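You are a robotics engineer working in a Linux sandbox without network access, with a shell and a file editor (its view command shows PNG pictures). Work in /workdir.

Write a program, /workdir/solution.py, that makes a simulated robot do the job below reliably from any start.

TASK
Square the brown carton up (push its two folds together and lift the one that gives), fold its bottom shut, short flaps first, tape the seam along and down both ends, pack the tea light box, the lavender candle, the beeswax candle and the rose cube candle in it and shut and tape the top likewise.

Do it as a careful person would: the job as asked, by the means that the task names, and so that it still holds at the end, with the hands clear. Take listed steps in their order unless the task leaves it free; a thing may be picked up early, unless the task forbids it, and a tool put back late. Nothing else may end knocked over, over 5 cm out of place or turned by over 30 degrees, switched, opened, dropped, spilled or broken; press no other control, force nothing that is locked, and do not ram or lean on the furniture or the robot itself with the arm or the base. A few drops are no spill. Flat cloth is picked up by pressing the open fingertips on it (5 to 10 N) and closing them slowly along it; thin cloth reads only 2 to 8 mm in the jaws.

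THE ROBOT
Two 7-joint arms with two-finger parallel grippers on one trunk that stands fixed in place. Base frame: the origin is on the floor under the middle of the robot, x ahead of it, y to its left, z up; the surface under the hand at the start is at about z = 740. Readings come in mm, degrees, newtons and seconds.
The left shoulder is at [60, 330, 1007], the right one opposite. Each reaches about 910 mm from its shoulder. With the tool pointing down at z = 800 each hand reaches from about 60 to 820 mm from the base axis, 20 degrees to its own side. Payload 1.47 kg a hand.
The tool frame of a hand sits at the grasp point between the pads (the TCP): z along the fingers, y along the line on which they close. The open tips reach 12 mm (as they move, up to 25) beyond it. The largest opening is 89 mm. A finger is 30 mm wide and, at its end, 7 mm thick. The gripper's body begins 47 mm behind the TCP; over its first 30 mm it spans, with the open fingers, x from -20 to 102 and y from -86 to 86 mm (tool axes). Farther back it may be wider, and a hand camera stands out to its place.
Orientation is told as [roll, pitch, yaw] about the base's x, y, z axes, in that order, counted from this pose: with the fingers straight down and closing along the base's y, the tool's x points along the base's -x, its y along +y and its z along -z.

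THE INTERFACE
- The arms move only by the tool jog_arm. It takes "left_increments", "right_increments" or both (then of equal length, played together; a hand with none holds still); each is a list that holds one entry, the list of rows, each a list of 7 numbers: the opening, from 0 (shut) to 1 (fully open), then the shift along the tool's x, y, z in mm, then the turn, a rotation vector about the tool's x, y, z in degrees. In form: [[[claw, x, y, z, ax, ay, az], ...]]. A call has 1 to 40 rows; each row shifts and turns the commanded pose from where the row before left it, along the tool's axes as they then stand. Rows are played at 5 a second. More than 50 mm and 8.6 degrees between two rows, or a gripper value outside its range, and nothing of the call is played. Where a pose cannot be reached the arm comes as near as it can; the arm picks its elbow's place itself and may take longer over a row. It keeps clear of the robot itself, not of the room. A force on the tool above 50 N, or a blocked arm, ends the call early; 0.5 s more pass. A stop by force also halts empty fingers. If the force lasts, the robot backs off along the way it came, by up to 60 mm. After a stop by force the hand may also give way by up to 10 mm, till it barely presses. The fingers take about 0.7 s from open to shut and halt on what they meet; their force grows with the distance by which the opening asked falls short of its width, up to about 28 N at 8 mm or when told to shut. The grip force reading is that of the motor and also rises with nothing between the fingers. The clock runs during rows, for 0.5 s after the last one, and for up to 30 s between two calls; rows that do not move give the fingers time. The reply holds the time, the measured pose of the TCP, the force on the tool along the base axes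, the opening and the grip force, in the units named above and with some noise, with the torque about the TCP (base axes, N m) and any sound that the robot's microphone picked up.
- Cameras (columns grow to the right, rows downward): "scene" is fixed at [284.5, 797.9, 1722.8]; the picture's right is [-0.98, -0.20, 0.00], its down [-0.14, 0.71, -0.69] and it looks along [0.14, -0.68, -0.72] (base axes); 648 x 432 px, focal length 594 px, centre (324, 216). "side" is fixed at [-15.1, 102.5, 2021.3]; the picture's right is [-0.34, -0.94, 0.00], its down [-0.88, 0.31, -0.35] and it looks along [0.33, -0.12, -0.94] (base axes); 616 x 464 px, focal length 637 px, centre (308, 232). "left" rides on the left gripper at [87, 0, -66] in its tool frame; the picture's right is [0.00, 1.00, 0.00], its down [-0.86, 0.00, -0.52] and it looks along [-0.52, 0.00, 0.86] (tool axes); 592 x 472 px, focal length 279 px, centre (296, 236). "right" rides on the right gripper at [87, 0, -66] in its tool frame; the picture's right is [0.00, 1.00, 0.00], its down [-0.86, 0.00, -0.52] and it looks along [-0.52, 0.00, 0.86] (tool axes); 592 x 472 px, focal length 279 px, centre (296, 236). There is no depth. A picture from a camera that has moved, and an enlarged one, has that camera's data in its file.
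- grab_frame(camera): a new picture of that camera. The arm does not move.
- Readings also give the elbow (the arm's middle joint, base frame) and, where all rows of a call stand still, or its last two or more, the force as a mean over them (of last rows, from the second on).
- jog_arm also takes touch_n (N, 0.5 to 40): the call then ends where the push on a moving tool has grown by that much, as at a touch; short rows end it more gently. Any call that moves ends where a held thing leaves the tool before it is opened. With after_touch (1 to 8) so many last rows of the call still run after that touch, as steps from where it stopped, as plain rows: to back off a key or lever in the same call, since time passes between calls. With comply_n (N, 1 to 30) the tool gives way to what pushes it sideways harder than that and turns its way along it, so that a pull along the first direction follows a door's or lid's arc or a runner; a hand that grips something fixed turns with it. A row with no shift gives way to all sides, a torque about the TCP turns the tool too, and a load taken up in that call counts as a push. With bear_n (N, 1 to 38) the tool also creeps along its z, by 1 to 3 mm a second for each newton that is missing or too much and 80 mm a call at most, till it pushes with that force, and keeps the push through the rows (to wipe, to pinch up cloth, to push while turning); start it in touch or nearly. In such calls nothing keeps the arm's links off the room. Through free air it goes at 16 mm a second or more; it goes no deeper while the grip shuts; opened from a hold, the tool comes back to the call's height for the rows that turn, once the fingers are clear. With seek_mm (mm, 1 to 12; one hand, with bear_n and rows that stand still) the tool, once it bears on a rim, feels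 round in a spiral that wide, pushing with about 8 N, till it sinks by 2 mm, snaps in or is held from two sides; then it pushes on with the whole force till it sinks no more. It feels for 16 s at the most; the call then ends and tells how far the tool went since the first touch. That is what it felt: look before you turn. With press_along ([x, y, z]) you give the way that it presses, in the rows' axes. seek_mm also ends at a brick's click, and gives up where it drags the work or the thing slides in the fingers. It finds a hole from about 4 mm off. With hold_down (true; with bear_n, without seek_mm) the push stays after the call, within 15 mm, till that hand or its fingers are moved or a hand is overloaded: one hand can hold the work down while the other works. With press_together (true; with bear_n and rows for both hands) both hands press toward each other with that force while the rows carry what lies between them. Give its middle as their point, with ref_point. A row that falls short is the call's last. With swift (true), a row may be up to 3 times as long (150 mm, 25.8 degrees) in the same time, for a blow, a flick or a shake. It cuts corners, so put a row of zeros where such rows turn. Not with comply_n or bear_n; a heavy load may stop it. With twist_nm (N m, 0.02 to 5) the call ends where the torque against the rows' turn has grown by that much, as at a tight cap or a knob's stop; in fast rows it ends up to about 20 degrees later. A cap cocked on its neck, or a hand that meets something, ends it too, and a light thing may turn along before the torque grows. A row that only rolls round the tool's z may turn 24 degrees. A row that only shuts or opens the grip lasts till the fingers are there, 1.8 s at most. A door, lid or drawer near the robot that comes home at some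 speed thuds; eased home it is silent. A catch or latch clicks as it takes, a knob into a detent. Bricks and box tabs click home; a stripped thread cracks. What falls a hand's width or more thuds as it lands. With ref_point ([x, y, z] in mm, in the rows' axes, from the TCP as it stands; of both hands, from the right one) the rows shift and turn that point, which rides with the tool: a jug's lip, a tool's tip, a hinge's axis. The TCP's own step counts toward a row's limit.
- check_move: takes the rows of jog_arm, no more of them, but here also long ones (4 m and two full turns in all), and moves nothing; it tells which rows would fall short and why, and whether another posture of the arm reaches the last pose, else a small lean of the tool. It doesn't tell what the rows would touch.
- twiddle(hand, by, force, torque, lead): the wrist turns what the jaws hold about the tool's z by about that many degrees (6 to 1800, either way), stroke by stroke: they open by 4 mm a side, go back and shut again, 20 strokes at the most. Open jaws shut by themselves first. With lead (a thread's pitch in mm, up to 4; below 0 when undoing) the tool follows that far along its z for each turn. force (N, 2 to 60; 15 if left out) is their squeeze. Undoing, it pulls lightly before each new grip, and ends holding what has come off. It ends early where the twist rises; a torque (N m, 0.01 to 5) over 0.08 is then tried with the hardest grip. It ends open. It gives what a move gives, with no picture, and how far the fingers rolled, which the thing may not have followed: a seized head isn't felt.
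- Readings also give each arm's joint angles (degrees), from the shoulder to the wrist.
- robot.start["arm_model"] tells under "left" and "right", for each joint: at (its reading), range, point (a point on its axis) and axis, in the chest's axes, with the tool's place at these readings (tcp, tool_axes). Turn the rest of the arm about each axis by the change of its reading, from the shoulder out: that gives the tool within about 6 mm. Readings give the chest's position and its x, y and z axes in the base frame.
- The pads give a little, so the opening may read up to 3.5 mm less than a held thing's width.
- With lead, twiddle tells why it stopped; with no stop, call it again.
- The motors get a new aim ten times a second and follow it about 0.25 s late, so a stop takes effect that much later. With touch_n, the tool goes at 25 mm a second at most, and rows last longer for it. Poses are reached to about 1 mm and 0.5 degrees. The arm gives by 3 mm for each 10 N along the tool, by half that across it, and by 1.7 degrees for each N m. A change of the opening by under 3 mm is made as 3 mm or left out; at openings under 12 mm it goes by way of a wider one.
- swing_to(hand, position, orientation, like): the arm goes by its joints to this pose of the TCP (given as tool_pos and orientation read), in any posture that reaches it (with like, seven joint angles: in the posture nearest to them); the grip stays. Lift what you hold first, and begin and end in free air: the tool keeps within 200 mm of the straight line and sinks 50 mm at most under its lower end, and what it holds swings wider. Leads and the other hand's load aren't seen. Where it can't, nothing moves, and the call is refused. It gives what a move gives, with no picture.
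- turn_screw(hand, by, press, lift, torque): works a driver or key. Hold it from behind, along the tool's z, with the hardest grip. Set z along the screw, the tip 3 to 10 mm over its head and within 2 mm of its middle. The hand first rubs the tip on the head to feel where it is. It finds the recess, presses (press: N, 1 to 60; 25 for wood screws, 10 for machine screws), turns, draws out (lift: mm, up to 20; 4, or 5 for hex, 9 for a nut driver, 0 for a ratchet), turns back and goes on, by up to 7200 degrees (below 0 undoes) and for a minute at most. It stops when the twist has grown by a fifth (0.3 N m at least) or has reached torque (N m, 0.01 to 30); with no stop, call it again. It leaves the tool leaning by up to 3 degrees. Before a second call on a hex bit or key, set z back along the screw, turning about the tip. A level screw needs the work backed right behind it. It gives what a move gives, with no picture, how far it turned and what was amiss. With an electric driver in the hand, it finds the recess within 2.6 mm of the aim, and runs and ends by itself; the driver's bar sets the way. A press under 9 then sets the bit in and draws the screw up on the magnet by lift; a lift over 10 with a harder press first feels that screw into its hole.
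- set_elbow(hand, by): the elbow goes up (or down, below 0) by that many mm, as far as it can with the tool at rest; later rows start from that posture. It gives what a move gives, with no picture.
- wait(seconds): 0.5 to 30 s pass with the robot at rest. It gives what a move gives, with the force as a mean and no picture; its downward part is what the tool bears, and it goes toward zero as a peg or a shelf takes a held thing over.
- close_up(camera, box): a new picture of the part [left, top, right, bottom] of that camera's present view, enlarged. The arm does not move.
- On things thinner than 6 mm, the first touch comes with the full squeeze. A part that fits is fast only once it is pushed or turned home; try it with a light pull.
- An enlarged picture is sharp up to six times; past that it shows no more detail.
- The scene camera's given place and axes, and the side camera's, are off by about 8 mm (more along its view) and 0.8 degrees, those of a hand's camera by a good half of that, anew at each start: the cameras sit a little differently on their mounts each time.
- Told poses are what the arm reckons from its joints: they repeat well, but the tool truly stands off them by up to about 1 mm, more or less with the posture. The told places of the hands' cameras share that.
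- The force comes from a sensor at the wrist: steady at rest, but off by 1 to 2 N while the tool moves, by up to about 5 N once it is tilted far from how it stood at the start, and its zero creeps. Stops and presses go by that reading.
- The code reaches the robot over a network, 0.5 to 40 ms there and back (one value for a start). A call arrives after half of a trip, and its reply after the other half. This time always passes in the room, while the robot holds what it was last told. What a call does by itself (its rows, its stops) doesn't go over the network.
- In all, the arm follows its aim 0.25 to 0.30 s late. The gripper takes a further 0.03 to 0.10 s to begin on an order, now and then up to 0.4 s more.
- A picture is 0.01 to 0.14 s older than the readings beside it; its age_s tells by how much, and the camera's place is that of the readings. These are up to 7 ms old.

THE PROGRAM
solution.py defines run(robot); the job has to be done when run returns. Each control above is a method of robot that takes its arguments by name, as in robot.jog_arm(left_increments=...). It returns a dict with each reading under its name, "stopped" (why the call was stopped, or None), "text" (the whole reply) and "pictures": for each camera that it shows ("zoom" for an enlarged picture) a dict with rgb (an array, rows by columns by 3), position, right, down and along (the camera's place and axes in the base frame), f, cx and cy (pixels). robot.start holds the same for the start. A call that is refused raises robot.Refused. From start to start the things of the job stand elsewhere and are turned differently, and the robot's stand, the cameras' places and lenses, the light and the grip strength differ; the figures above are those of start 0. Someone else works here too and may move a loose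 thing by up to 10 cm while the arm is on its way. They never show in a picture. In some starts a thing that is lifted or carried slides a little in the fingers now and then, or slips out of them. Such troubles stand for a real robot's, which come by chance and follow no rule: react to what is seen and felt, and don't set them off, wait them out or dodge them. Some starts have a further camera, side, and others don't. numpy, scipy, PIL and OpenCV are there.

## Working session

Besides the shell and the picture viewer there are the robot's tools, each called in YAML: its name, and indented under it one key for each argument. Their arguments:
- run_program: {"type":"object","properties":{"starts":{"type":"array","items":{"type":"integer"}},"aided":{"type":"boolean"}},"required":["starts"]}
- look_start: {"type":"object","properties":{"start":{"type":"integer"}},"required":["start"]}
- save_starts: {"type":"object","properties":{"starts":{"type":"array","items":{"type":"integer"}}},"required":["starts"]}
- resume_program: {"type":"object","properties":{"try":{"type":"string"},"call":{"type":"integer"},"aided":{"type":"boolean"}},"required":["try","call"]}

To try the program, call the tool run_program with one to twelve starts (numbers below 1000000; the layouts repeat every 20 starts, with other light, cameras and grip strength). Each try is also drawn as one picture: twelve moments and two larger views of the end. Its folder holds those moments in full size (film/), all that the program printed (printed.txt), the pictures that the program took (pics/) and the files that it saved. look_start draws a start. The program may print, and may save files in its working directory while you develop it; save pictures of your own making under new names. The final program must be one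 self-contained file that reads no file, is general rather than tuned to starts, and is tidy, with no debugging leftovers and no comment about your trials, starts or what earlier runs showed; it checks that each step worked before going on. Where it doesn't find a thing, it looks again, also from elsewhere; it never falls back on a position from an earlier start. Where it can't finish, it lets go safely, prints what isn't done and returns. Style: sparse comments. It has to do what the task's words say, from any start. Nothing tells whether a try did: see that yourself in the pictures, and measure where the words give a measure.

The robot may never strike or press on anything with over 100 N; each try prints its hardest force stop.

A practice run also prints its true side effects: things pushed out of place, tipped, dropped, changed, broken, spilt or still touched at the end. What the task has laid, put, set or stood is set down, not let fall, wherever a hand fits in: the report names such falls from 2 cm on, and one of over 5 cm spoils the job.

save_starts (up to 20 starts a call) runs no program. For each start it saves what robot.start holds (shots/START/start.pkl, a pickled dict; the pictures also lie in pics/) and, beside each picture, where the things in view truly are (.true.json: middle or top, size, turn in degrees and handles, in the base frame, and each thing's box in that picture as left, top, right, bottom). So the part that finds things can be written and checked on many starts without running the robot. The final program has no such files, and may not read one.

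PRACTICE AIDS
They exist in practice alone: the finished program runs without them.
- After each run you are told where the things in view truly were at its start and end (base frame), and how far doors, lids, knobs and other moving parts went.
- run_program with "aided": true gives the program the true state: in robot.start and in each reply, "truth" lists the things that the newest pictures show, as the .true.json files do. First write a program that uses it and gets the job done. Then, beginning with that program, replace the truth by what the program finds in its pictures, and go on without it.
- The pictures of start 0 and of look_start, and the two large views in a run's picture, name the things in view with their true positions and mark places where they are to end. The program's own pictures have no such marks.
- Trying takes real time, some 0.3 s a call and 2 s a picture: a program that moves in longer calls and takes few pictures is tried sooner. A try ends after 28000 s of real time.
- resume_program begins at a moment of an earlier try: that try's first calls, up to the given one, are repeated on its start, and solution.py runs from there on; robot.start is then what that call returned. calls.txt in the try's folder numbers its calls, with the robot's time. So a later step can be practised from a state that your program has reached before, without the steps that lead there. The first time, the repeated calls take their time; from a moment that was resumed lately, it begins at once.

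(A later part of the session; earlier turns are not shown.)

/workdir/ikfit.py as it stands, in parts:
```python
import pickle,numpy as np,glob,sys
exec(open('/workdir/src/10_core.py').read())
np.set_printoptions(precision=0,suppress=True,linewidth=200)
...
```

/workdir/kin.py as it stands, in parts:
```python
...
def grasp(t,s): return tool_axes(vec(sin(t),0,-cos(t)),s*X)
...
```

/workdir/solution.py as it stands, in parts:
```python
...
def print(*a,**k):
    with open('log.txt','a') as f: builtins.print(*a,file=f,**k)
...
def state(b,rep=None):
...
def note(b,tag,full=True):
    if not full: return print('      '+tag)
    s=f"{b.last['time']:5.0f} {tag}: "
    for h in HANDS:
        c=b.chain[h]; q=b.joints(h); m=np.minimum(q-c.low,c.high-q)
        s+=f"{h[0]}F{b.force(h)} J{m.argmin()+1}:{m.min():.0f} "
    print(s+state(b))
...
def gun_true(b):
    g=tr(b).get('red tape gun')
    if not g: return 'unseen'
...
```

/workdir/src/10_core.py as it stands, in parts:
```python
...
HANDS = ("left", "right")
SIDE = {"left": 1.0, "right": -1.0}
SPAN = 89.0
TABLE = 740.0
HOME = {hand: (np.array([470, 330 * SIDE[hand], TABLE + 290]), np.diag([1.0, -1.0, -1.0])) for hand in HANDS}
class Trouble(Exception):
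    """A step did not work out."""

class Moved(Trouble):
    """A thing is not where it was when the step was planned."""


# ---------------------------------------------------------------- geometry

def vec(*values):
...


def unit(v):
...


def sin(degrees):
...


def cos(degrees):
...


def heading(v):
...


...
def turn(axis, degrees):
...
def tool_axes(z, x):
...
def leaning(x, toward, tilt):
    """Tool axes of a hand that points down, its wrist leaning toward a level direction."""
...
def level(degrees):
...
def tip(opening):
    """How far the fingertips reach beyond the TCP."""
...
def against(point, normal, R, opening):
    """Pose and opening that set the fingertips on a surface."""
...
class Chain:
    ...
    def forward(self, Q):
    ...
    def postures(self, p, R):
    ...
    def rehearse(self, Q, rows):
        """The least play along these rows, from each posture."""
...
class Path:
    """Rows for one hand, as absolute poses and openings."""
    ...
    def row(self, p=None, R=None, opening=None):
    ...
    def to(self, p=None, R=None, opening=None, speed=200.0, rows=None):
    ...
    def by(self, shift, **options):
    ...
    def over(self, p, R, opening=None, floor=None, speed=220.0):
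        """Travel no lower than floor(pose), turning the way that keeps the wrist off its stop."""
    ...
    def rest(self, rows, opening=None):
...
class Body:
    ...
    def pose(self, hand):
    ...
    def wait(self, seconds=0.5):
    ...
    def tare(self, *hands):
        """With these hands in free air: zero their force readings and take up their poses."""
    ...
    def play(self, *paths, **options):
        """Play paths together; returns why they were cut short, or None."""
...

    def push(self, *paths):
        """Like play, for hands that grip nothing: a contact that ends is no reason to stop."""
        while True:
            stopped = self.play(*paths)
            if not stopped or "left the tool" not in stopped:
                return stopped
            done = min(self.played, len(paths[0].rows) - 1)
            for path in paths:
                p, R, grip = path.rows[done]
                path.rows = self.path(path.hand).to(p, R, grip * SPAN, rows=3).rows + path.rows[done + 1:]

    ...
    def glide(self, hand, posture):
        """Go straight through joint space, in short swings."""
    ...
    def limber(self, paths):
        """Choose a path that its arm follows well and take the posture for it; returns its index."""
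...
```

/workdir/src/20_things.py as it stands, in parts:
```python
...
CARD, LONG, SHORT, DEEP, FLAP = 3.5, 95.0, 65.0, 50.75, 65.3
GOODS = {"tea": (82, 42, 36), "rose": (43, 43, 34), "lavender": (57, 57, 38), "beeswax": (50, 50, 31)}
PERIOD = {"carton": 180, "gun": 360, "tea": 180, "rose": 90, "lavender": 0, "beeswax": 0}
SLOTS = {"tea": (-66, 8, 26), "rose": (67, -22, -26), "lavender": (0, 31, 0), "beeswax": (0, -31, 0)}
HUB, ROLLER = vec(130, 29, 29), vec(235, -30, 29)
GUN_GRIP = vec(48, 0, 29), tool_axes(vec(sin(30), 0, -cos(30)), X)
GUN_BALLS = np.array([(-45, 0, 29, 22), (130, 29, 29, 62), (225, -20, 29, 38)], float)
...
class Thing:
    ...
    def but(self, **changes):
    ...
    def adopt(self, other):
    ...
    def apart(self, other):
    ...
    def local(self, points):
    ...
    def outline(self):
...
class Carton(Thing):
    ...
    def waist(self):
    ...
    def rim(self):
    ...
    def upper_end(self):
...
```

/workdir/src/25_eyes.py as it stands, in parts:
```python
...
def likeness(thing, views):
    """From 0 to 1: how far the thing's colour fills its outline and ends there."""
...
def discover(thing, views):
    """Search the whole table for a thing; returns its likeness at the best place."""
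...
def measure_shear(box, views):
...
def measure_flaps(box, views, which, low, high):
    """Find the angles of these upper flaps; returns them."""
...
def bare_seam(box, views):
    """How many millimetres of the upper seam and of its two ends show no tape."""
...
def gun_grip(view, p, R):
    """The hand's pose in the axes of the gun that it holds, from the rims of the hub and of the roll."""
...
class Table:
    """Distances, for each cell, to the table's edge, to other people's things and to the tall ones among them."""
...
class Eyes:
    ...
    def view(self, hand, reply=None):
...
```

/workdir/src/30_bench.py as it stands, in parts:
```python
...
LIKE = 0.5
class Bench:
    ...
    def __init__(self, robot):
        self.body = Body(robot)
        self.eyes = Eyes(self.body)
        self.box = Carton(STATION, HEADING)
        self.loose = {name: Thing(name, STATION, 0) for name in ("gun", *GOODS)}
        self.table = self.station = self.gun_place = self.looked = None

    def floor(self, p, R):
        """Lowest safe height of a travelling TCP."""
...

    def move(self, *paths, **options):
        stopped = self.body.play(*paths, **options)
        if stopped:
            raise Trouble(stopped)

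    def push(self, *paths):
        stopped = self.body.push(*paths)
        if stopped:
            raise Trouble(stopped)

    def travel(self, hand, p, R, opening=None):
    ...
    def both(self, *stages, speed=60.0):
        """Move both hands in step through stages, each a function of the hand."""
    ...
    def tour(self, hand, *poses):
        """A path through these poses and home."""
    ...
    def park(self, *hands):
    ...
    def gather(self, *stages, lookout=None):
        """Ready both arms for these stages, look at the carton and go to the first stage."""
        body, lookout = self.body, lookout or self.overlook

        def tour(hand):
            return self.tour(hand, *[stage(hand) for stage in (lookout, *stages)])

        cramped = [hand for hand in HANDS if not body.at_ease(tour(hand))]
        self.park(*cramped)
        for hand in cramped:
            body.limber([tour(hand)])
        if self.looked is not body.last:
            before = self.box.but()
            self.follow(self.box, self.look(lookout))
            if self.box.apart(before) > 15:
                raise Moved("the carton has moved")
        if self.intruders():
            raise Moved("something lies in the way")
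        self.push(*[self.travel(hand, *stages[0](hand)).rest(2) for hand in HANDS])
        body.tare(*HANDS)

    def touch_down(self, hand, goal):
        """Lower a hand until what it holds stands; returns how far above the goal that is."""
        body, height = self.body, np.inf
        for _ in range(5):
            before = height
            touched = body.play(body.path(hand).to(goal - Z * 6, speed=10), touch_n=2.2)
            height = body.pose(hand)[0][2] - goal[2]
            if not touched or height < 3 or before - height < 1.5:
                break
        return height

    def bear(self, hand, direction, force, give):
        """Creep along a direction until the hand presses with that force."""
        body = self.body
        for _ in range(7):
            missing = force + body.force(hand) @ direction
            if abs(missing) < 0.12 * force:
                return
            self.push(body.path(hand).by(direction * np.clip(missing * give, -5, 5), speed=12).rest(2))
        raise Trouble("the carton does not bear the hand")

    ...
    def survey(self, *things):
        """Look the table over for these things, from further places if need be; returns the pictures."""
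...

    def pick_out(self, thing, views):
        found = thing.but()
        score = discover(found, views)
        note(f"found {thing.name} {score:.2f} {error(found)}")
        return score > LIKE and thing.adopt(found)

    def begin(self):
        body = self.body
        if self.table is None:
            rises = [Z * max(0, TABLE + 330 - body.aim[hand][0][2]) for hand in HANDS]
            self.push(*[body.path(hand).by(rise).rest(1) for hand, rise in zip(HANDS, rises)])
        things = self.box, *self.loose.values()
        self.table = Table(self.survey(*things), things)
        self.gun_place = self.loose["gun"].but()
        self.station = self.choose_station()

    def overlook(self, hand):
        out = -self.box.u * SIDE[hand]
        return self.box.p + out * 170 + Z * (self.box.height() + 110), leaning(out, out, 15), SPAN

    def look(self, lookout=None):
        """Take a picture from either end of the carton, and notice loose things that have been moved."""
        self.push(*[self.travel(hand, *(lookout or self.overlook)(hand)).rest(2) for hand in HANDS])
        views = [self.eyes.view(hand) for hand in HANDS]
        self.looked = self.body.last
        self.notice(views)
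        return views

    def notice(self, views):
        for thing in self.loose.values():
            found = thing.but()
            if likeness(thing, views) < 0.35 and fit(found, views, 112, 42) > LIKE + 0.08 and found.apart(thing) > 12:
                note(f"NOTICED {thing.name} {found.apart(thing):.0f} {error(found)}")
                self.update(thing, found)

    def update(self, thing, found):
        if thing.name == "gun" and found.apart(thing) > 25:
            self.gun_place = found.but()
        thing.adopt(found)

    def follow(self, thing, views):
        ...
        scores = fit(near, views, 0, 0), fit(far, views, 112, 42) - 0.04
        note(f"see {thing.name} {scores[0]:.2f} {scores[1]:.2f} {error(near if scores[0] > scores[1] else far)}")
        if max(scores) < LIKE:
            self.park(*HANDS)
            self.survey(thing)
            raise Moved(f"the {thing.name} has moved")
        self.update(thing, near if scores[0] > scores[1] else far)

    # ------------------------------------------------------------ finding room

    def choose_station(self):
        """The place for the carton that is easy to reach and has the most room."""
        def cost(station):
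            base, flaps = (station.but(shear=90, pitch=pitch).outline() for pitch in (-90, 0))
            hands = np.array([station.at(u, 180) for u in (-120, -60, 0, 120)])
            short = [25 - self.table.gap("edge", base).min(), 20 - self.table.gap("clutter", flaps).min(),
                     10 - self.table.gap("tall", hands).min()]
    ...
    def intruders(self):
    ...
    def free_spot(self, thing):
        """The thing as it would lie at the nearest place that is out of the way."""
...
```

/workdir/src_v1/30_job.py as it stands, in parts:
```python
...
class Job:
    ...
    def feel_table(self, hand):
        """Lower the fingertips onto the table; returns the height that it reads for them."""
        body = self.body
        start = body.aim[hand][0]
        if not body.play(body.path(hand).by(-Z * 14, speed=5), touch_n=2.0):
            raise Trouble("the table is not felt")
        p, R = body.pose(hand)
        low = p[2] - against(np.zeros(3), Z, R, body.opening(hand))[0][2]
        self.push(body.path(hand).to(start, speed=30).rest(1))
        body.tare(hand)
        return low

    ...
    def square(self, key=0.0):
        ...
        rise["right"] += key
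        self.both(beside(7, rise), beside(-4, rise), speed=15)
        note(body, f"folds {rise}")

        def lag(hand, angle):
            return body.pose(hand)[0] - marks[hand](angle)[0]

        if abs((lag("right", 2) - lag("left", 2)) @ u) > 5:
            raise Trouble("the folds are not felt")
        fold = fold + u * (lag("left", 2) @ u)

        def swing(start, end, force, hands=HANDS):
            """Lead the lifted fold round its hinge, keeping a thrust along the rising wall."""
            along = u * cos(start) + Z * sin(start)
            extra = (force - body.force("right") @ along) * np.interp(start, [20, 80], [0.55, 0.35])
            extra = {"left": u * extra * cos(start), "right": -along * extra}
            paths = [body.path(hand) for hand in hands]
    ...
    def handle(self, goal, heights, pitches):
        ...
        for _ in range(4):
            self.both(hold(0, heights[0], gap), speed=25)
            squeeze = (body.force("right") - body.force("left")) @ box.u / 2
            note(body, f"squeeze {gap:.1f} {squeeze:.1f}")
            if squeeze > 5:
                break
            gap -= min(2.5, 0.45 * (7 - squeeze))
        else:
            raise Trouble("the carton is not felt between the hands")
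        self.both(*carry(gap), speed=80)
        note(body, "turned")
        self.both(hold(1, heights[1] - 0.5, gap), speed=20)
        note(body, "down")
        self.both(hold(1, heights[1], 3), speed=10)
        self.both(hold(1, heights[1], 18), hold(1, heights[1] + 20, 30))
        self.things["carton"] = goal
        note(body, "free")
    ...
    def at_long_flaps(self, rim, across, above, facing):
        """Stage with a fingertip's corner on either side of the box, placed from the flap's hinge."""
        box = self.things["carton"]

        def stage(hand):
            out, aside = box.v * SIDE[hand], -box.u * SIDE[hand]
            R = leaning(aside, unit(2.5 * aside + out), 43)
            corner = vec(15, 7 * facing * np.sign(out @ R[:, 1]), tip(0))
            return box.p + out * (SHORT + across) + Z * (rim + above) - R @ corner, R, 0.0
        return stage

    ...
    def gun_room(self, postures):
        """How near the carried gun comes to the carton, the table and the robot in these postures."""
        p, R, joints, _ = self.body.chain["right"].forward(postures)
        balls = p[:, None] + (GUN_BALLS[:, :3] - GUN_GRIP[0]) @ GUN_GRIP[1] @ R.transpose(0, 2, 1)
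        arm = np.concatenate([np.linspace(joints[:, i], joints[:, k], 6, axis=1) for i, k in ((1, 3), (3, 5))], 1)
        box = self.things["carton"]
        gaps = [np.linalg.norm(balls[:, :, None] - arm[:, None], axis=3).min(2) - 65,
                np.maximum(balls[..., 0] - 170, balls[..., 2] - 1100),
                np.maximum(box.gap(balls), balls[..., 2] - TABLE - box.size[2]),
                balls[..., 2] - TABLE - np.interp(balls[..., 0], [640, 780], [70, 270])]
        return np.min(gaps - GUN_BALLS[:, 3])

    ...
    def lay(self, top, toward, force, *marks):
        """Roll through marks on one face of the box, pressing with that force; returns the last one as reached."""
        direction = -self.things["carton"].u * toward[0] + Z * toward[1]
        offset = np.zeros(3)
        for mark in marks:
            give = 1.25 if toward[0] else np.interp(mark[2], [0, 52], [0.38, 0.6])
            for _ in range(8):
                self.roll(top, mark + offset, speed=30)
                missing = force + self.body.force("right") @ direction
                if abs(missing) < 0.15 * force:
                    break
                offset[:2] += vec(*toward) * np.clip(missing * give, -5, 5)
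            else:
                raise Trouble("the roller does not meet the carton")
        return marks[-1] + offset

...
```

```bash
cd /workdir && mkdir -p old && mv src/30_job.py src/t?.py src/base0.py src/m?.py old/ && python3 - <<'E'
import re
s=open('src/10_core.py').read()
s=s.replace('''class Moved(Trouble):
    """A thing is not where it was when the step was planned."""


''','')
open('src/10_core.py','w').write(s)
s=open('src/20_things.py').read()
s=s.replace('''SLOTS = {"tea": (-66, 8, 26), "rose": (67, -22, -26), "lavender": (0, 31, 0), "beeswax": (0, -31, 0)}
''','')
open('src/20_things.py','w').write(s)
s=open('src/30_bench.py').read()
s=s.replace('''        self.table = self.station = self.gun_place = self.looked = None
''','''        self.table = self.station = self.gun_place = self.looked = None
        self.held, self.taken = {}, None
''')
s=s.replace('''    def move(self, *paths, **options):
        stopped = self.body.play(*paths, **options)
        if stopped:
            raise Trouble(stopped)

    def push(self, *paths):
        stopped = self.body.push(*paths)
        if stopped:
''','''    def push(self, *paths):
        stopped = self.body.push(*paths)
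        for hand, width in list(self.held.items()):
            if self.body.opening(hand) < width - 2.5:
                del self.held[hand]
                raise Trouble(f"the {self.taken.name} has slipped out of the fingers")
        if stopped:
''')
s=s.replace('''            before = self.box.but()
            self.follow(self.box, self.look(lookout))
            if self.box.apart(before) > 15:
                raise Moved("the carton has moved")
        if self.intruders():
            raise Moved("something lies in the way")
''','''            self.inspect(15, lookout)
        if self.intruders():
            raise Trouble("something lies in the way")
''')
a=s.index('    def touch_down'); b=s.index('    def bear')
s=s[:a]+'''    def grasp(self, hand, thing, pose, width, squeeze):
        """Look at a thing from above and take it in the hand; the pose is a function of where it lies."""
        body, (p, R) = self.body, pose(thing)
        self.push(self.travel(hand, p + Z * 100, R, max(width + 18, 50)).rest(2))
        p, R = pose(thing.adopt(self.follow(thing, [self.eyes.view(hand)], 15)))
        self.push(body.path(hand).to(p + Z * 40, R, speed=120).rest(1))
        if self.touch_down(hand, 5, p) > 4:
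            raise Trouble(f"the fingers do not get round the {thing.name}")
        self.push(body.path(hand).rest(5, width - squeeze))
        if abs(body.opening(hand) - width - 1) > 3.5:
            self.push(body.path(hand).rest(4, width + 25))
            raise Trouble(f"the {thing.name} is not between the fingers")
        self.held[hand], self.taken = width, thing
        self.push(body.path(hand).by(Z * 15, speed=30).by(Z * 55, speed=80).rest(1))

    def touch_down(self, hand, force, *points, beyond=0.0):
        """Lower a hand through points until it is stopped for good; returns how far above the last one that is."""
        body, height = self.body, np.inf
        body.tare(hand)
        for _ in range(6):
            before, path = height, body.path(hand)
            for point in points:
                if point[2] + beyond < path.p[2]:
                    path.to(point + Z * beyond, speed=25)
            touched = body.play(path.to(points[-1] - Z * beyond, speed=9), touch_n=force)
            height = body.pose(hand)[0][2] - points[-1][2]
            note(f"touch {bool(touched)} {height:.1f} {body.force(hand)}", touched and height > 3)
            if not touched or height < 3 or before - height < 1.5:
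                break
        return height

    def release(self, hand, opening):
        body = self.body
        self.push(body.path(hand).to(body.pose(hand)[0], speed=20))
        del self.held[hand]
        self.push(body.path(hand).rest(4, opening).by(-body.aim[hand][1][:, 2] * 25, speed=30).by(Z * 30, speed=80))

'''+s[b:]
a=s.index('    def pick_out'); b=s.index('    # ------------------------------------------------------------ finding room')
s=s[:a]+'''    def pick_out(self, thing, views):
        found = thing.but()
        score = discover(found, views)
        note(f"found {thing.name} {score:.2f} {error(found)}")
        if score > LIKE:
            self.update(thing, found)
        return score > LIKE

    def take_stock(self):
        """Find the carton and all that is still loose."""
        body, things = self.body, (self.box, *self.loose.values())
        if self.table is None:
            self.push(*[body.path(hand).by(Z * max(0, TABLE + 330 - body.aim[hand][0][2])).rest(1) for hand in HANDS])
            self.table = Table(self.survey(*things), things)
            self.gun_place = self.loose["gun"].but()
            self.station = self.choose_station()
        else:
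            self.park(*HANDS)
            self.survey(*things)
        self.taken = None

    def overlook(self, hand):
        out = -self.box.u * SIDE[hand]
        return self.box.p + out * 170 + Z * (self.box.height() + 110), leaning(out, out, 15), SPAN

    def inspect(self, slack=40, lookout=None):
        """Look at the carton from either end and bring its pose up to date; returns the pictures."""
        self.push(*[self.travel(hand, *(lookout or self.overlook)(hand)).rest(2) for hand in HANDS])
        views = [self.eyes.view(hand) for hand in HANDS]
        self.box.adopt(self.follow(self.box, views, slack))
        self.looked = self.body.last
        for thing in self.loose.values():
            found = thing.but()
            if likeness(thing, views) < 0.35 and fit(found, views, 112, 42) > LIKE + 0.08 and found.apart(thing) > 12:
                note(f"NOTICED {thing.name} {found.apart(thing):.0f} {error(found)}")
                self.update(thing, found)
        return views

    def update(self, thing, found):
        if thing.name == "gun" and thing is not self.taken and found.apart(thing) > 25:
            self.gun_place = found.but()
        thing.adopt(found)

    @staticmethod
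    def follow(thing, views, slack):
        """The thing as these pictures show it, near where it was."""
        found = thing.but()
        score = fit(found, views, 24, 12)
        note(f"see {thing.name} {score:.2f} {found.apart(thing):.0f} {error(found)}")
        if score < LIKE or found.apart(thing) > slack:
            raise Trouble(f"the {thing.name} is not where it was")
        return found

'''+s[b:]
open('src/30_bench.py','w').write(s)
E
cat > src/40_job.py <<'E'


# ---------------------------------------------------------------- the job

# Heights of the left and right fingertips at the two folds, counted from the creases, in the order that they are tried.
KEYS = ((0.4, 0.4), (-0.4, 1.0), (1.2, 0.0), (-1.1, 1.6))
# Place in the carton (along, across) and the hand's roll and tilt there. The ends are filled first, while there is room.
SLOTS = {"tea": (-66, 8, 26, 12), "rose": (67, -22, -26, 5), "lavender": (0, 30, 0, 20), "beeswax": (0, -31, 0, 4)}
# Marks of the roller: along the seam, above the top, and the gun's lean.
TAIL = 45.0
TAPING = ((-145, 95, -10), (-132, -TAIL, -10), (-110, -TAIL, -10), (-110, 12, -10), (-35, 12, 0), (40, 12, 20),
          (40, 12, 52), (110, 12, 52), (110, -TAIL, 52), (110, -TAIL, 35), (122, 20, 45))
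WAY_BACK = ((100, 28, 45), (41, 28, 45), (40, 28, 20), (-35, 50, 0), TAPING[0])


class Job(Bench):
    def __init__(self, robot):
        super().__init__(robot)
        self.gun_grip, self.keys, self.pressure = GUN_GRIP, list(KEYS), 1.0

    def steps(self):
        def shut(end):
            return [(f"fold the {end}'s short flaps", self.fold_short), (f"fold the {end}'s long flaps", self.fold_long),
                    (f"tape the {end}", self.tape)]

        return [("square the carton up", self.square), ("turn its bottom up", lambda: self.turn_over(-90)),
                *shut("bottom"), ("turn it upright", lambda: self.turn_over(-270)), ("open its top wide", self.spread_long),
                *[(f"pack the {name}", functools.partial(self.pack, name)) for name in SLOTS],
                *shut("top"), ("put the tape gun back", self.finish)]

    def attempt(self, step):
        """Do a step, taking stock anew after each mishap; returns whether it is done."""
        for mishaps in range(5):
            try:
                if mishaps or self.table is None:
                    self.take_stock()
                self.make_room()
                step()
                return True
            except (Trouble, self.body.robot.Refused) as trouble:
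                print("Trouble:", trouble)
                if self.held:
                    break
        return False

    def give_up(self):
        """Set down whatever is still held and take the hands away, as far as the arms allow."""
        for hand in HANDS:
            try:
                if hand in self.held:
                    self.touch_down(hand, 3, vec(*self.body.aim[hand][0][:2], TABLE + 20))
                    self.release(hand, SPAN)
                self.park(hand)
            except (Trouble, self.body.robot.Refused) as trouble:
                print("Trouble:", trouble)

    def make_room(self):
        """Move loose things out of the way, and a squared carton to where it is worked on."""
        for thing in self.intruders():
            (self.shift_gun if thing.name == "gun" else self.shift_good)(self.free_spot(thing))
        if self.box.shear > 45 and self.box.apart(self.station) > 25:
            self.handle(self.box.but().adopt(self.station))

    # ------------------------------------------------------------ squaring

    def feel_table(self, hand):
        """Lower the fingertips onto the table; returns how much higher it reads than expected."""
        body = self.body
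        start = body.aim[hand][0]
        if not body.play(body.path(hand).by(-Z * 14, speed=5), touch_n=2.0):
            raise Trouble("the table is not felt")
        p, R = body.pose(hand)
        rise = p[2] - against(Z * TABLE, Z, R, body.opening(hand))[0][2]
        if rise > 3:
            raise Trouble("a fingertip has come down on something")
        self.push(body.path(hand).to(start, speed=30).rest(1))
        body.tare(hand)
        return rise

    def square(self):
        """Stop the left fold with one hand, and with the other lead the right one up and over, so that it stays."""
        body, box = self.body, self.box
        if box.shear > 45:
            return

        def fold(angle):
            return box.at(np.interp(angle, [30, 80], [0, 65]) - LONG - SHORT, 0)

        def mark(hand, angle):
            u = box.u
            if hand == "right":
                R = leaning(u, u, 6)
                point = fold(angle) + u * 2 * LONG + Z * CARD + 2 * SHORT * (u * cos(angle) + Z * sin(angle))
                return point - R @ vec(-15, 0, tip(60)), R, 60.0
            tilt = np.clip(angle - 48, 5, 50)
            R = leaning(box.v, -u, tilt)
            point = fold(angle) - u * CARD * sin(angle) + Z * max(CARD, 1 + 14 * sin(tilt))
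            return point - 7 * (u * cos(tilt) + Z * sin(tilt)) - R[:, 2] * tip(0), R, 0.0

        def beside(gap, *rises):
            def stage(hand):
                p, R, opening = mark(hand, 2)
                return p - box.u * SIDE[hand] * gap + Z * rises[HANDS.index(hand)], R, opening
            return stage

        def lag(hand, angle):
            return (body.pose(hand)[0] - mark(hand, angle)[0]) @ box.u

        def swing(start, end, force, hands=HANDS):
            """Lead the lifted fold round its hinge with a thrust along the rising wall; returns the slack between the hands."""
            along = box.u * cos(start) + Z * sin(start)
            extra = np.clip((force - body.force("right") @ along) * np.interp(start, [20, 80], [0.55, 0.35]), -12, 12)
            paths = [body.path(hand) for hand in hands]
            for path in paths:
                before = path.p - mark(path.hand, start)[0]
                if path.hand == "right":
                    after = turn(box.v, start - end) @ before - along * extra
                else:
                    after = before * max(cos(end), 0.2) / max(cos(start), 0.2) + box.u * extra * cos(start)
                for f in np.linspace(0.2, 1, 5):
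                    p, R, _ = mark(path.hand, start + f * (end - start))
                    path.row(p + f * after + (1 - f) * before, R)
            self.push(*[path.rest(2) for path in paths])
            note(f"sq {end} F={body.force('right') @ (box.u * cos(end) + Z * sin(end)):.1f} du={lag('right', end) - lag('left', end):.1f} dz={(body.pose('right')[0] - mark('right', end)[0])[2]:.1f} {(body.pose('left')[0] - mark('left', end)[0])[2]:.1f} {state()}")
            return lag("right", end) - lag("left", end)

        self.gather(beside(7, 70, 70), *[functools.partial(mark, angle=a) for a in (2, 50, 97)], lookout=beside(7, 150, 150))
        self.both(beside(7, 5, 2))
        body.tare(*HANDS)
        rises = [self.feel_table(hand) + key for hand, key in zip(HANDS, self.keys[0])]
        self.both(beside(7, *rises), beside(-5, *rises), speed=15)
        note(f"folds {np.array(rises)} {lag('left', 2):.1f} {lag('right', 2):.1f}")
        if abs(lag("right", 2) - lag("left", 2)) > 6:
            self.both(beside(10, *rises))
            raise Trouble("the folds are not felt")
        box.place(box.at(lag("left", 2), 0), box.yaw)

        tight = swing(2, 2, 24)
        swing(2, 8, 24)
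        swing(8, 14, 22)
        if swing(14, 22, 18) > tight + 3:
            swing(22, 22, 30)
            if swing(22, 30, 30) > tight + 5:
                swing(30, 16, 14)
                swing(16, 2, 8)
                self.both(beside(10, *rises), speed=20)
                self.keys.append(self.keys.pop(0))
                raise Trouble("the fold does not give")
            swing(30, 30, 12)
        else:
            swing(22, 30, 11)
        for angle in range(30, 90, 10):
            swing(angle, angle + 10, 10 if angle < 70 else 12)
        swing(90, 97, 12)
        swing(97, 97, 12)
        self.push(body.path("left").by(-box.u * 12, speed=10).by(-box.u * 110 + Z * 90))
        for step in ((97, 104, 9), (104, 111, 7), (111, 118, 5), (118, 125, 4), (125, 133, 4)):
            swing(*step, ["right"])
        body.wait(10)
        path = body.path("right")
        ahead = path.p - mark("right", 133)[0]
        for back in range(1, 44):
            path.row(mark("right", 133 - back)[0] + ahead + Z * back / 10)
        self.push(path.by(Z * 50))
        box.place(fold(90) + box.u * (LONG - 15), box.yaw).shear = 90
        measure_shear(box, self.inspect(60))
        note(f"squared {box.shear} {error(box)} {state()}")

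    # ------------------------------------------------------------ handling the box with both hands

    def handle(self, goal):
        """Take the box between its end walls, turn it about its length as far as the goal is, and set it down there."""
        body, box = self.body, self.box
        pitches, top = ((0, 0), box.waist() + 70) if goal.pitch == box.pitch else ((50, -40), 150)
        count = int(max((pitches[0] - pitches[1]) / 5, abs(goal.yaw - box.yaw) / 4, 2))

        def hold(f, height, gap):
            def stage(hand):
                u = level(box.yaw + f * (goal.yaw - box.yaw))
                out, pitch = -u * SIDE[hand], turn(u, pitches[0] + f * (pitches[1] - pitches[0]))
                point = box.p + f * (goal.p - box.p) + Z * height + out * (LONG + CARD + gap) - pitch @ Z * 15 * sin(22)
                return against(point, out, pitch @ leaning(out, out, 22), 60.0)
            return stage

        def carry(gap):
            return [hold(f, top, gap) for f in np.linspace(0, 1, count + 1)] + [hold(1, goal.waist() + 12, gap)]

        def squeeze():
            return (body.force("right") - body.force("left")) @ unit(body.aim["right"][0] - body.aim["left"][0]) / 2

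        def set_down(f, height, gap):
            self.both(hold(f, height, gap), speed=20)
            self.both(hold(f, height, 3), speed=10)
            self.both(hold(f, height, 18), hold(f, height + 20, 30))

        start, gap = box.waist(), -1.5
        self.gather(hold(0, start + 20, 30), hold(0, start, 0), *carry(0), hold(1, goal.waist() + 20, 30))
        self.both(hold(0, start, 18), speed=100)
        wanted = 5 + 0.7 * sum(name not in self.loose for name in GOODS)
        try:
            self.both(hold(0, start, gap), speed=25)
            while squeeze() < wanted:
                gap -= min(2.5, 0.45 * (wanted + 2 - squeeze()))
                if gap < -11:
                    raise Trouble("the carton is not felt between the hands")
                self.both(hold(0, start, gap), speed=25)
            note(f"squeeze {gap:.1f} {squeeze():.1f} {state()}")
            self.both(*carry(gap), speed=80)
        except Trouble:
            p, R = body.aim["right"]
            stages = carry(gap)[:-1]
            misses = [np.linalg.norm(stage("right")[0] - p) + 300 * np.abs(stage("right")[1] - R).max() for stage in stages]
            self.both(*stages[np.argmin(misses)::-1], hold(0, start + 12, gap))
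            set_down(0, start, gap)
            raise
        note(f"carried {squeeze():.1f} {state()}")
        set_down(1, goal.waist(), gap)
        self.box = goal
        self.inspect()

    def turn_over(self, pitch):
        while self.box.pitch > pitch:
            self.handle(self.box.but(pitch=self.box.pitch - 90).adopt(self.station))

    # ------------------------------------------------------------ flaps

    def check_flaps(self, which, expected, low, high):
        """Look at these upper flaps after bending them; returns their angles."""
        box = self.box
        setattr(box, box.upper_end(), tuple(expected if k in which else a for k, a in enumerate(box.upper_flaps())))
        angles = measure_flaps(box, self.inspect(), which, low, high)
        note(f"flaps {angles} {state(True)}")
        return angles

    def fold_short(self):
        box = self.box

        def press(angle, gap=0.0):
            def stage(hand):
                out = -box.u * SIDE[hand]
                normal = out * cos(angle) + Z * sin(angle)
                lever = np.interp(angle, [0, 30, 68, 100], [50, 42, 38, 44])
                point = box.p + out * LONG + Z * (box.rim() - 4) + lever * (Z * cos(angle) - out * sin(angle))
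                return against(point + normal * (CARD + gap), normal, leaning(out, out, 22), 0.0)
            return stage

        self.gather(press(0, 28), press(135))
        self.both(*[press(a) for a in (0, 5, 10, 15)], speed=25)
        self.both(*[press(a) for a in range(20, 156, 5)])
        note(f"short {state(True)}")
        self.body.wait(12)
        self.both(*[press(a) for a in range(150, 60, -6)], press(60, 30))
        box.shear = 90
        self.check_flaps((1, 3), 90, 0, 112)

    def at_long_flaps(self, across, above, facing):
        """Stage with a fingertip's corner on either side of the box, placed from the flap's hinge."""
        box = self.box

        def stage(hand):
            out, aside = box.v * SIDE[hand], -box.u * SIDE[hand]
            R = leaning(aside, unit(2.5 * aside + out), 43)
            corner = vec(15, 7 * facing * np.sign(out @ R[:, 1]), tip(0))
            return box.p + out * (SHORT + across) + Z * (box.rim() + above) - R @ corner, R, 0.0
        return stage

    def spread_long(self):
        def press(angle, gap=0.0):
            lever = np.interp(angle, [0, 60], [52, 46])
            return self.at_long_flaps(lever * sin(angle) - gap * cos(angle), lever * cos(angle) + gap * sin(angle) + 2, 1)

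        self.gather(self.at_long_flaps(-22, 87, 1), press(0, 22), press(128))
        self.both(press(0, 22))
        self.both(*[press(a) for a in (0, 5, 10, 15)], speed=25)
        self.both(*[press(a) for a in range(20, 129, 6)])
        note(f"spread {state(True)}")
        self.body.wait(8)
        self.both(*[press(a) for a in range(120, 30, -10)], press(35, 30))
        self.check_flaps((0, 2), -74, -100, 0)

    def fold_long(self):
        def press(angle, gap=0.0):
            if angle < -35:
                off = CARD + gap
                return self.at_long_flaps(off * cos(angle) - 52 * sin(angle), 52 * cos(angle) + off * sin(angle), -1)
            lever, off = np.interp(angle, [0, 70], [47, 43]), CARD + gap
            return self.at_long_flaps(off * cos(angle) - lever * sin(angle), lever * cos(angle) + off * sin(angle), -1)

        start = -90 if min(self.box.upper_flaps()) < -15 else 0
        self.gather(press(start, 25), press(0), press(90))
        self.both(*[press(a) for a in range(start, 16, 5)], speed=25)
        self.both(*[press(a) for a in range(20, 91, 5)])
        note(f"long {state(True)}")
        self.body.wait(8)
        self.both(*[press(a) for a in range(80, 10, -10)], press(20, 30))
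        self.check_flaps((0, 2), 38, -30, 80)

    def beside_seam(self, height):
        box = self.box
        R = tool_axes(box.u * 0.58 - box.v * 0.5 - Z * 0.64, box.u)
        corner = vec(*(np.sign(-R[2, :2]) * (15, 7)), tip(0))
        return box.at(-70, 58, box.rim() + height) - R @ corner, R, 0.0

    def hold_shut(self):
        """With a finger of the left hand on each long flap, shut them and hold the box down."""
        body, box = self.body, self.box
        R = leaning(box.u, -box.u, 30)

        def press(angle, gap=0.0):
            opening = min(SPAN, 2 * (SHORT - 48 * sin(angle) + CARD * cos(angle)))
            return against(box.at(-50, 0, box.rim() + 48 * cos(angle) + CARD * sin(angle) + gap), Z, R, opening)

        body.limber([self.tour("left", press(30, 30), press(90), self.beside_seam(0))])
        self.push(self.travel("left", *press(30, 70)).rest(2))
        self.follow(box, [self.eyes.view("left")], 12)
        self.push(body.path("left").to(*press(30, 30)).rest(1))
        body.tare("left")
        path = body.path("left")
        for angle in range(30, 91, 4):
            path.to(*press(angle), speed=50)
        self.push(path.by(-Z * 3).rest(2))
        self.bear("left", -Z, 22, 0.35)
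        note(f"held {body.pose('left')[0] - press(90)[0]} {state(True)}")
        if abs(body.pose("left")[0][2] - press(90)[0][2]) > 9:
            raise Trouble("the long flaps do not lie flat")

    def hold_aside(self):
        """Make way for the roller and hold the box down beside the seam."""
        body = self.body
        self.push(body.path("left").by(Z * 15, speed=20).by(Z * 15).to(*self.beside_seam(27)).by(-Z * 15).rest(2))
        body.tare("left")
        self.push(body.path("left").by(-Z * 13, speed=20).rest(2))
        self.bear("left", -Z, 22, 0.45)

    # ------------------------------------------------------------ the tape gun

    def gun_hold(self, place):
        at, R = self.gun_grip
        return place.p + place.axes @ at, place.axes @ R

    def check_gun(self):
        self.gun_grip = gun_grip(self.eyes.view("right"), *self.body.pose("right"))
        note(f"   true grip {gun_true(self)}")

    def take_gun(self, onward):
        gun, self.gun_grip = self.loose["gun"], GUN_GRIP
        p, R = self.gun_hold(gun)
        self.park(*HANDS)
        self.body.limber([self.tour("right", (p + Z * 100, R), (p, R), (p + Z * 70, R), (onward, R))])
        self.grasp("right", gun, self.gun_hold, 21, 21)

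    def put_gun(self, place):
        body = self.body
        p, R = self.gun_hold(place)
        self.push(body.path("right").to(p + Z * 70, R, speed=120).rest(2))
        self.check_gun()
        p, R = self.gun_hold(place)
        self.push(body.path("right").to(p + Z * 22, R, speed=60).rest(1))
        height = self.touch_down("right", 3, p, beyond=7)
        self.release("right", 50)
        self.loose["gun"].adopt(place)
        self.taken = None
        note(f"gun down {height:.1f} {error(place)}")

    def shift_gun(self, place):
        self.take_gun(self.gun_hold(place)[0])
        self.put_gun(place)

    def gun_pose(self, along, rise, lean):
        """Pose of the right hand that puts the roller at a mark."""
        box = self.box
        nose = box.u * sin(lean) - Z * cos(lean)
        axes = np.column_stack([nose, np.cross(-box.v, nose), -box.v])
        at, R = self.gun_grip
        return box.at(-along, 0, box.rim() + CARD / 2 + rise) + axes @ (at - ROLLER), axes @ R, 0.0

    def roller_mark(self):
        box, (p, R), (at, held) = self.box, self.body.pose("right"), self.gun_grip
        axes = R @ held.T
        u, _, z = box.local(p + axes @ (ROLLER - at))
        return vec(-u, z - box.rim() - CARD / 2, heading((-axes[2, 0], axes[:, 0] @ box.u)))

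    def gun_room(self, postures):
        """How near the carried gun comes to the carton, the table and the robot in these postures."""
        p, R, joints, _ = self.body.chain["right"].forward(postures)
        balls = p[:, None] + (GUN_BALLS[:, :3] - GUN_GRIP[0]) @ GUN_GRIP[1] @ R.transpose(0, 2, 1)
        arm = np.concatenate([np.linspace(joints[:, i], joints[:, k], 6, axis=1) for i, k in ((1, 3), (3, 5))], 1)
        gaps = [np.linalg.norm(balls[:, :, None] - arm[:, None], axis=3).min(2) - 65,
                np.maximum(balls[..., 0] - 170, balls[..., 2] - 1100),
                np.maximum(self.box.gap(balls), balls[..., 2] - TABLE - self.box.height()),
                balls[..., 2] - TABLE - self.table.height(balls, GUN_BALLS[:, 3])]
        return np.min(gaps - GUN_BALLS[:, 3])

    def taping_posture(self):
        """The posture to tape from that has the most play and is safe to get to."""
        chain, now = self.body.chain["right"], self.body.joints("right")
        path = Path("right", *self.gun_pose(*TAPING[0]))
        starts = chain.postures(path.p, path.R)
        for mark in TAPING:
            path.to(*self.gun_pose(*mark))
        margins = np.minimum(chain.rehearse(starts.copy(), path.rows), [self.gun_room(np.linspace(now, q, 20)) for q in starts])
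        if not len(starts) or margins.max() < 0:
            raise Trouble("the tape gun cannot be brought to the carton")
        best = np.argmax(np.where(margins < 0, -np.inf, margins - np.abs(starts - now).max(1) / 20))
        note(f"glide {now} {starts[best]} {margins[best]:.0f}")
        return starts[best]

    def roll(self, *marks, speed=35.0):
        path = self.body.path("right")
        for mark in marks:
            path.to(*self.gun_pose(*mark), speed=speed)
        self.push(path.rest(2))
        note(f"  {np.array(marks[-1])} {self.roller_mark()} F {-self.body.force('right') @ self.box.u:.1f} {self.body.force('right')[2]:.1f} {self.body.last.get('heard') or ''}")

    def lay(self, toward, force, *marks):
        """Roll through marks on one face of the box, pressing with that force; returns the last one as commanded."""
        direction, force = -self.box.u * toward[0] + Z * toward[1], force * self.pressure
        offset = np.zeros(3)
        for mark in marks:
            give = 1.25 if toward[0] else np.interp(mark[2], [0, 52], [0.38, 0.6])
            for _ in range(8):
                self.roll(mark + offset, speed=30)
                missing = force + self.body.force("right") @ direction
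                if toward[0]:
                    offset[1] = np.clip(offset[1] + mark[1] - self.roller_mark()[1], -6, 6)
                if abs(missing) < 0.15 * force:
                    break
                offset[:2] += vec(*toward) * np.clip(missing * give, -5, 5)
            else:
                raise Trouble("the roller does not meet the carton")
        return marks[-1] + offset

    def run_seam(self):
        """Roll the tape up one end, along the top and down the other end, and cut it there."""
        body = self.body
        self.roll((-132, -TAIL, -10), speed=90)
        self.check_gun()
        body.tare("right")
        wall = self.lay((1, 0), 5.5, (-108, -TAIL, -10), (-108, -28, -10), (-108, -10, -10))[0]
        self.roll((wall - 2, 0, -10), (wall - 2, 12, -10), (wall, 17, -10), (wall + 10, 17, -10), speed=20)
        rise = self.lay((0, -1), 8, (wall + 14, 10, -10), (-35, 10, 0))[1]
        self.hold_aside()
        rise = self.lay((0, -1), 8, (-35, rise, 0), (0, rise, 10), (40, rise, 20))[1]
        self.roll(*[(40, rise + 8, lean) for lean in range(20, 53, 4)], speed=70)
        self.check_gun()
        body.tare("right")
        rise = self.lay((0, -1), 7, (40, 9, 52), (65, 9, 52), (90, 9, 52))[1]
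        sag = self.roller_mark()[1] - 12
        self.roll((103, rise, 52), (107, rise - 4, 52), (107, sag - 12, 52), speed=20)
        wall, depth, _ = self.lay((-1, 0), 5.5, *[(103, sag - depth, 52) for depth in (16, 30, TAIL)])
        body.heard.clear()
        for lean in range(43, 33, -3):
            if "snap" not in body.heard:
                self.roll((wall, depth, lean))

    def lift_off(self):
        """Take the gun and the left hand off the box, from wherever they are."""
        along, rise, lean = self.roller_mark()
        if abs(along) > LONG and rise < 15:
            along, lean = np.sign(along) * max(abs(along), 122), 45 if along > 0 else lean
            self.roll((along, rise, lean))
        way = [(along, max(rise, 15 if along > LONG else 28), lean)] + [mark for mark in WAY_BACK[:-1] if mark[0] < along]
        self.roll(*way[:2], speed=70)
        self.push(self.body.path("left").by(Z * 12, speed=15).by(Z * 15 + self.box.v * 10))
        self.roll(*way[2:], TAPING[0], speed=140)
        self.park("left")

    def tape(self):
        body, box, gun = self.body, self.box, self.loose["gun"]
        aloft = vec(np.clip(gun.at(48, 0)[0], 540, 620), min(gun.at(48, 0)[1], -420), TABLE + 370)
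        self.take_gun(aloft)
        self.push(body.path("right").to(aloft, speed=120).rest(2))
        posture = body.joints("right")
        try:
            body.glide("right", self.taping_posture())
            try:
                self.check_gun()
                self.hold_shut()
                self.run_seam()
                setattr(box, box.upper_end(), (90, 90, 90, 90))
            finally:
                self.lift_off()
        finally:
            body.glide("right", posture)
            if self.held:
                self.put_gun(gun.but())
        bare = bare_seam(box, self.inspect())
        note(f"bare {bare} {state(True)}")

    # ------------------------------------------------------------ the goods

    def convey(self, good, tilt, way_down, leeway):
        """Take a good and set it down along way_down(grip), where grip gives the hand's pose on a good; returns the hand."""
        body, width = self.body, GOODS[good.name][1]

        def holding(place, spin):
            R = leaning(level(place.yaw + spin), -level(place.yaw + spin), tilt)
            return place.at(0, 0, 25) - R[:, 2] * (tip(width) - 8), R

        def errand(hand, grip):
            (p, R), (points, turned) = grip(good), way_down(grip)
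            path = self.travel(hand, p + Z * 100, R).to(p).over(points[0], turned, floor=self.laden)
            return path.to(points[-1]).over(*HOME[hand], floor=self.floor)

        def room(grip):
            points, R = way_down(grip)
            poses = [grip(good)] + [(points[-1], R)] * bool(self.box.gap(points[-1]))
            return min(12, *[self.room(*pose, width + 18, good) for pose in poses])

        def deliver(points, R, leeway):
            self.push(body.path(hand).over(points[0], R, floor=self.laden, speed=160).rest(2))
            if not self.box.gap(points[-1]):
                self.follow(self.box, [self.eyes.view(hand)], 10)
            self.push(body.path(hand).to(points[1], speed=120).rest(1))
            height = self.touch_down(hand, 2.5, *points[2:], beyond=6)
            note(f"down {good.name} {height:.1f} {body.opening(hand)}")
            if height > leeway:
                raise Trouble(f"the {good.name} does not go down into its place")
            self.release(hand, width + 9)
            self.push(body.path(hand).by(Z * (points[0] - body.aim[hand][0]), speed=120).rest(2))

        grips = [functools.partial(holding, spin=spin) for spin in range(0, 360, good.period or 30)]
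        rooms = [room(grip) for grip in grips]
        grips = sorted((grip for grip, gap in zip(grips, rooms) if gap > min(max(rooms) - 3, 5)), key=lambda grip: -grip(good)[1][0, 0])
        options = [(hand, grip) for hand in HANDS for grip in grips
                   if min(p[1] * SIDE[hand] for p in (good.p, way_down(grip)[0][0])) > (-300 if hand == "left" else -90)]
        self.park(*HANDS)
        hand, grip = options[body.limber(errand(*option) for option in options)]
        self.grasp(hand, good, grip, width, 4)
        p, R = grip(good)
        try:
            deliver(*way_down(grip), leeway)
        except Trouble:
            if self.held:
                deliver([p + Z * 90, p + Z * 35, p], R, np.inf)
            raise
        return hand

    def shift_good(self, place):
        def way_down(grip):
            p, R = grip(place)
            return [p + Z * 90, p + Z * 35, p], R

        good = self.loose[place.name]
        hand = self.convey(good, 0, way_down, 25)
        good.adopt(self.follow(place, [self.eyes.view(hand)], 25))

    def pack(self, name):
        box, good = self.box, self.loose[name]
        along, across, roll, tilt = SLOTS[name]
        slot = good.but(p=box.at(along, across), yaw=box.yaw + 90)
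        inward, rolled = box.u * np.sign(roll), turn(box.v, roll)
        edge = slot.p + inward * GOODS[name][1] / 2

        def way_down(grip):
            p, R = grip(slot, spin=0)
            put = edge + rolled @ (p - edge) + Z * CARD * (2 if roll else 1)
            return [put + inward * 10 + Z * rise for rise in (215, 120, 12)] + [put], rolled @ R

        if (np.abs(box.local(good.p))[:2] > (LONG, SHORT)).any():
            hand = self.convey(good, tilt, way_down, 20)
            self.follow(slot, [self.eyes.view(hand)], 40)
        del self.loose[name]

    def finish(self):
        gun, home = self.loose["gun"], self.gun_place
        places = [home.but(p=home.p + f * (gun.p - home.p)) for f in np.linspace(0, 1, 21)]
        place = next((place for place in places if self.box.gap(place.outline()).min() > 6
                      and self.room(*self.gun_hold(place), 50, gun) > 4), gun)
        if place.apart(gun) > 15:
            self.shift_gun(place)
        self.park(*HANDS)


def run(robot):
    job = Job(robot)
    steps = job.steps()
    for k, (_, step) in enumerate(steps):
        if not job.attempt(step):
            job.give_up()
            print("Not done:", "; ".join(name for name, _ in steps[k:]))
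            return
    print("The carton is packed and taped.")
E
grep -n "def fold_long" -A22 runs/047*/solution.py | head -40; sed -n '/^def test/,$p' runs/046*/solution.py;  cat runs/046*/log.txt | sed 's/  */ /g;s/\[ /[/g' | cut -c1-170 | head -14; head -5 runs/049_start0/calls.txt | cut -c1-200
```

```text
633:    def fold_long(self, rim, start=0):
634-        def press(angle, gap=0.0):
635-            if angle < 0:
636-                return self.at_long_flaps(rim, CARD + gap - FLAP * sin(angle), FLAP * cos(angle) - 18, -1)
637-            lever, off = np.interp(angle, [0, 70], [47, 43]), CARD + gap
638-            return self.at_long_flaps(rim, off * cos(angle) - lever * sin(angle), lever * cos(angle) + off * sin(angle), -1)
639-
640-        self.gather(press(start, 25), press(85))
641-        self.both(*[press(a) for a in range(start, 16, 5)], speed=25)
642-        note(self.body, "long 15")
643-        self.both(*[press(a) for a in range(20, 51, 5)])
644-        note(self.body, "long 50")
645-        self.both(*[press(a) for a in range(55, 86, 5)])
646-        note(self.body, "long 85")
647-        self.body.wait(8)
648-        self.both(*[press(a) for a in range(80, 10, -10)], press(20, 30))
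649-        note(self.body, "long free")
650-        self.things["carton"].size[1:] = 137, rim + 52
651-
652-    def bear(self, hand, direction, force, give):
653-        """Creep along a direction until the hand presses with that force."""
654-        body = self.body
655-        for _ in range(6):
def test(b,j):
    j.things['carton']=box=Thing('standing',(489,-120),-70); box.size[1:]=270,171
    j.fold_short(103.2); goods(b,j); j.fold_long(103.2,-90); j.park(*HANDS); snap(b,'side','shut')
    j.tape(103.2); ends(b,j,150)
 limber left [30] [6. -14. -5. 121. -1. 72. 1.]
 limber right [30] [0. -13. 0. 120. -0. 73. 0.]
 618 short 15: lF[-0.8 4.1 0.6] J7:41 rF[0.5 -3.6 0.2] J4:65 C[552, -96, 792] y-70 t90 Bt=-78 Ft=-73 Lt=14 Rt=14 
 624 short 155: lF[1.3 -1.5 3. ] J7:36 rF[0.1 1.9 2.9] J4:58 C[552, -96, 792] y-70 t90 Bt=-78 Lt=145 Rt=145 
 641 short free: lF[-0.2 0.3 0.2] J7:38 rF[0.1 0.3 0.2] J4:64 C[552, -96, 792] y-70 t90 Bt=-78 Ft=-73 
{'tea': ([-65.0, 10.0, 25.0], -1, 0), 'lavender': ([9.0, 31.0, 26.0], -1, 4), 'beeswax': ([2.0, -30.0, 21.0], -29, 0), 'rose': ([62.0, -24.0, 25.0], -1, 0)}
 limber left [30] [1. -13. -0. 120. -0. 73. 0.]
 limber right [2] [-89. -49. 63. 117. 43. 91. -37.]
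 670 long 15: lF[1.5 1.2 0.7] J7:62 rF[-1.4 -0.8 -0.1] J4:37 C[553, -97, 792] y-71 t90 Bt=11 Ft=14 Rt=88 
 672 long 50: lF[1.7 0.6 3.1] J7:64 rF[-1.2 -1.2 3.1] J4:40 C[553, -97, 792] y-71 t90 Bt=46 Ft=47 Rt=88 
 674 long 85: lF[-0.2 2.3 5.5] J7:68 rF[0.4 -0.4 6.3] J4:41 C[553, -97, 792] y-71 t90 Bt=82 Ft=81 
 686 long free: lF[-0.5 0.3 0.1] J7:61 rF[-0.2 -0.4 0.1] J4:33 C[553, -97, 792] y-71 t90 Bt=29 Ft=32 Rt=88 
 limber right [28] [-92. -53. 63. 117. 46. 94. -39.]
 700 gripped 22.0: lF[2.1 -1.7 2.6] J4:60 rF[0.3 0.3 2.8] J4:38 C[553, -97, 792] y-71 t90 Bt=29 Rt=88 
1 3.9 s swing_to
2 4.9 s wait
3 8.4 s swing_to
4 9.5 s wait
5 12.3 s jog_arm
```

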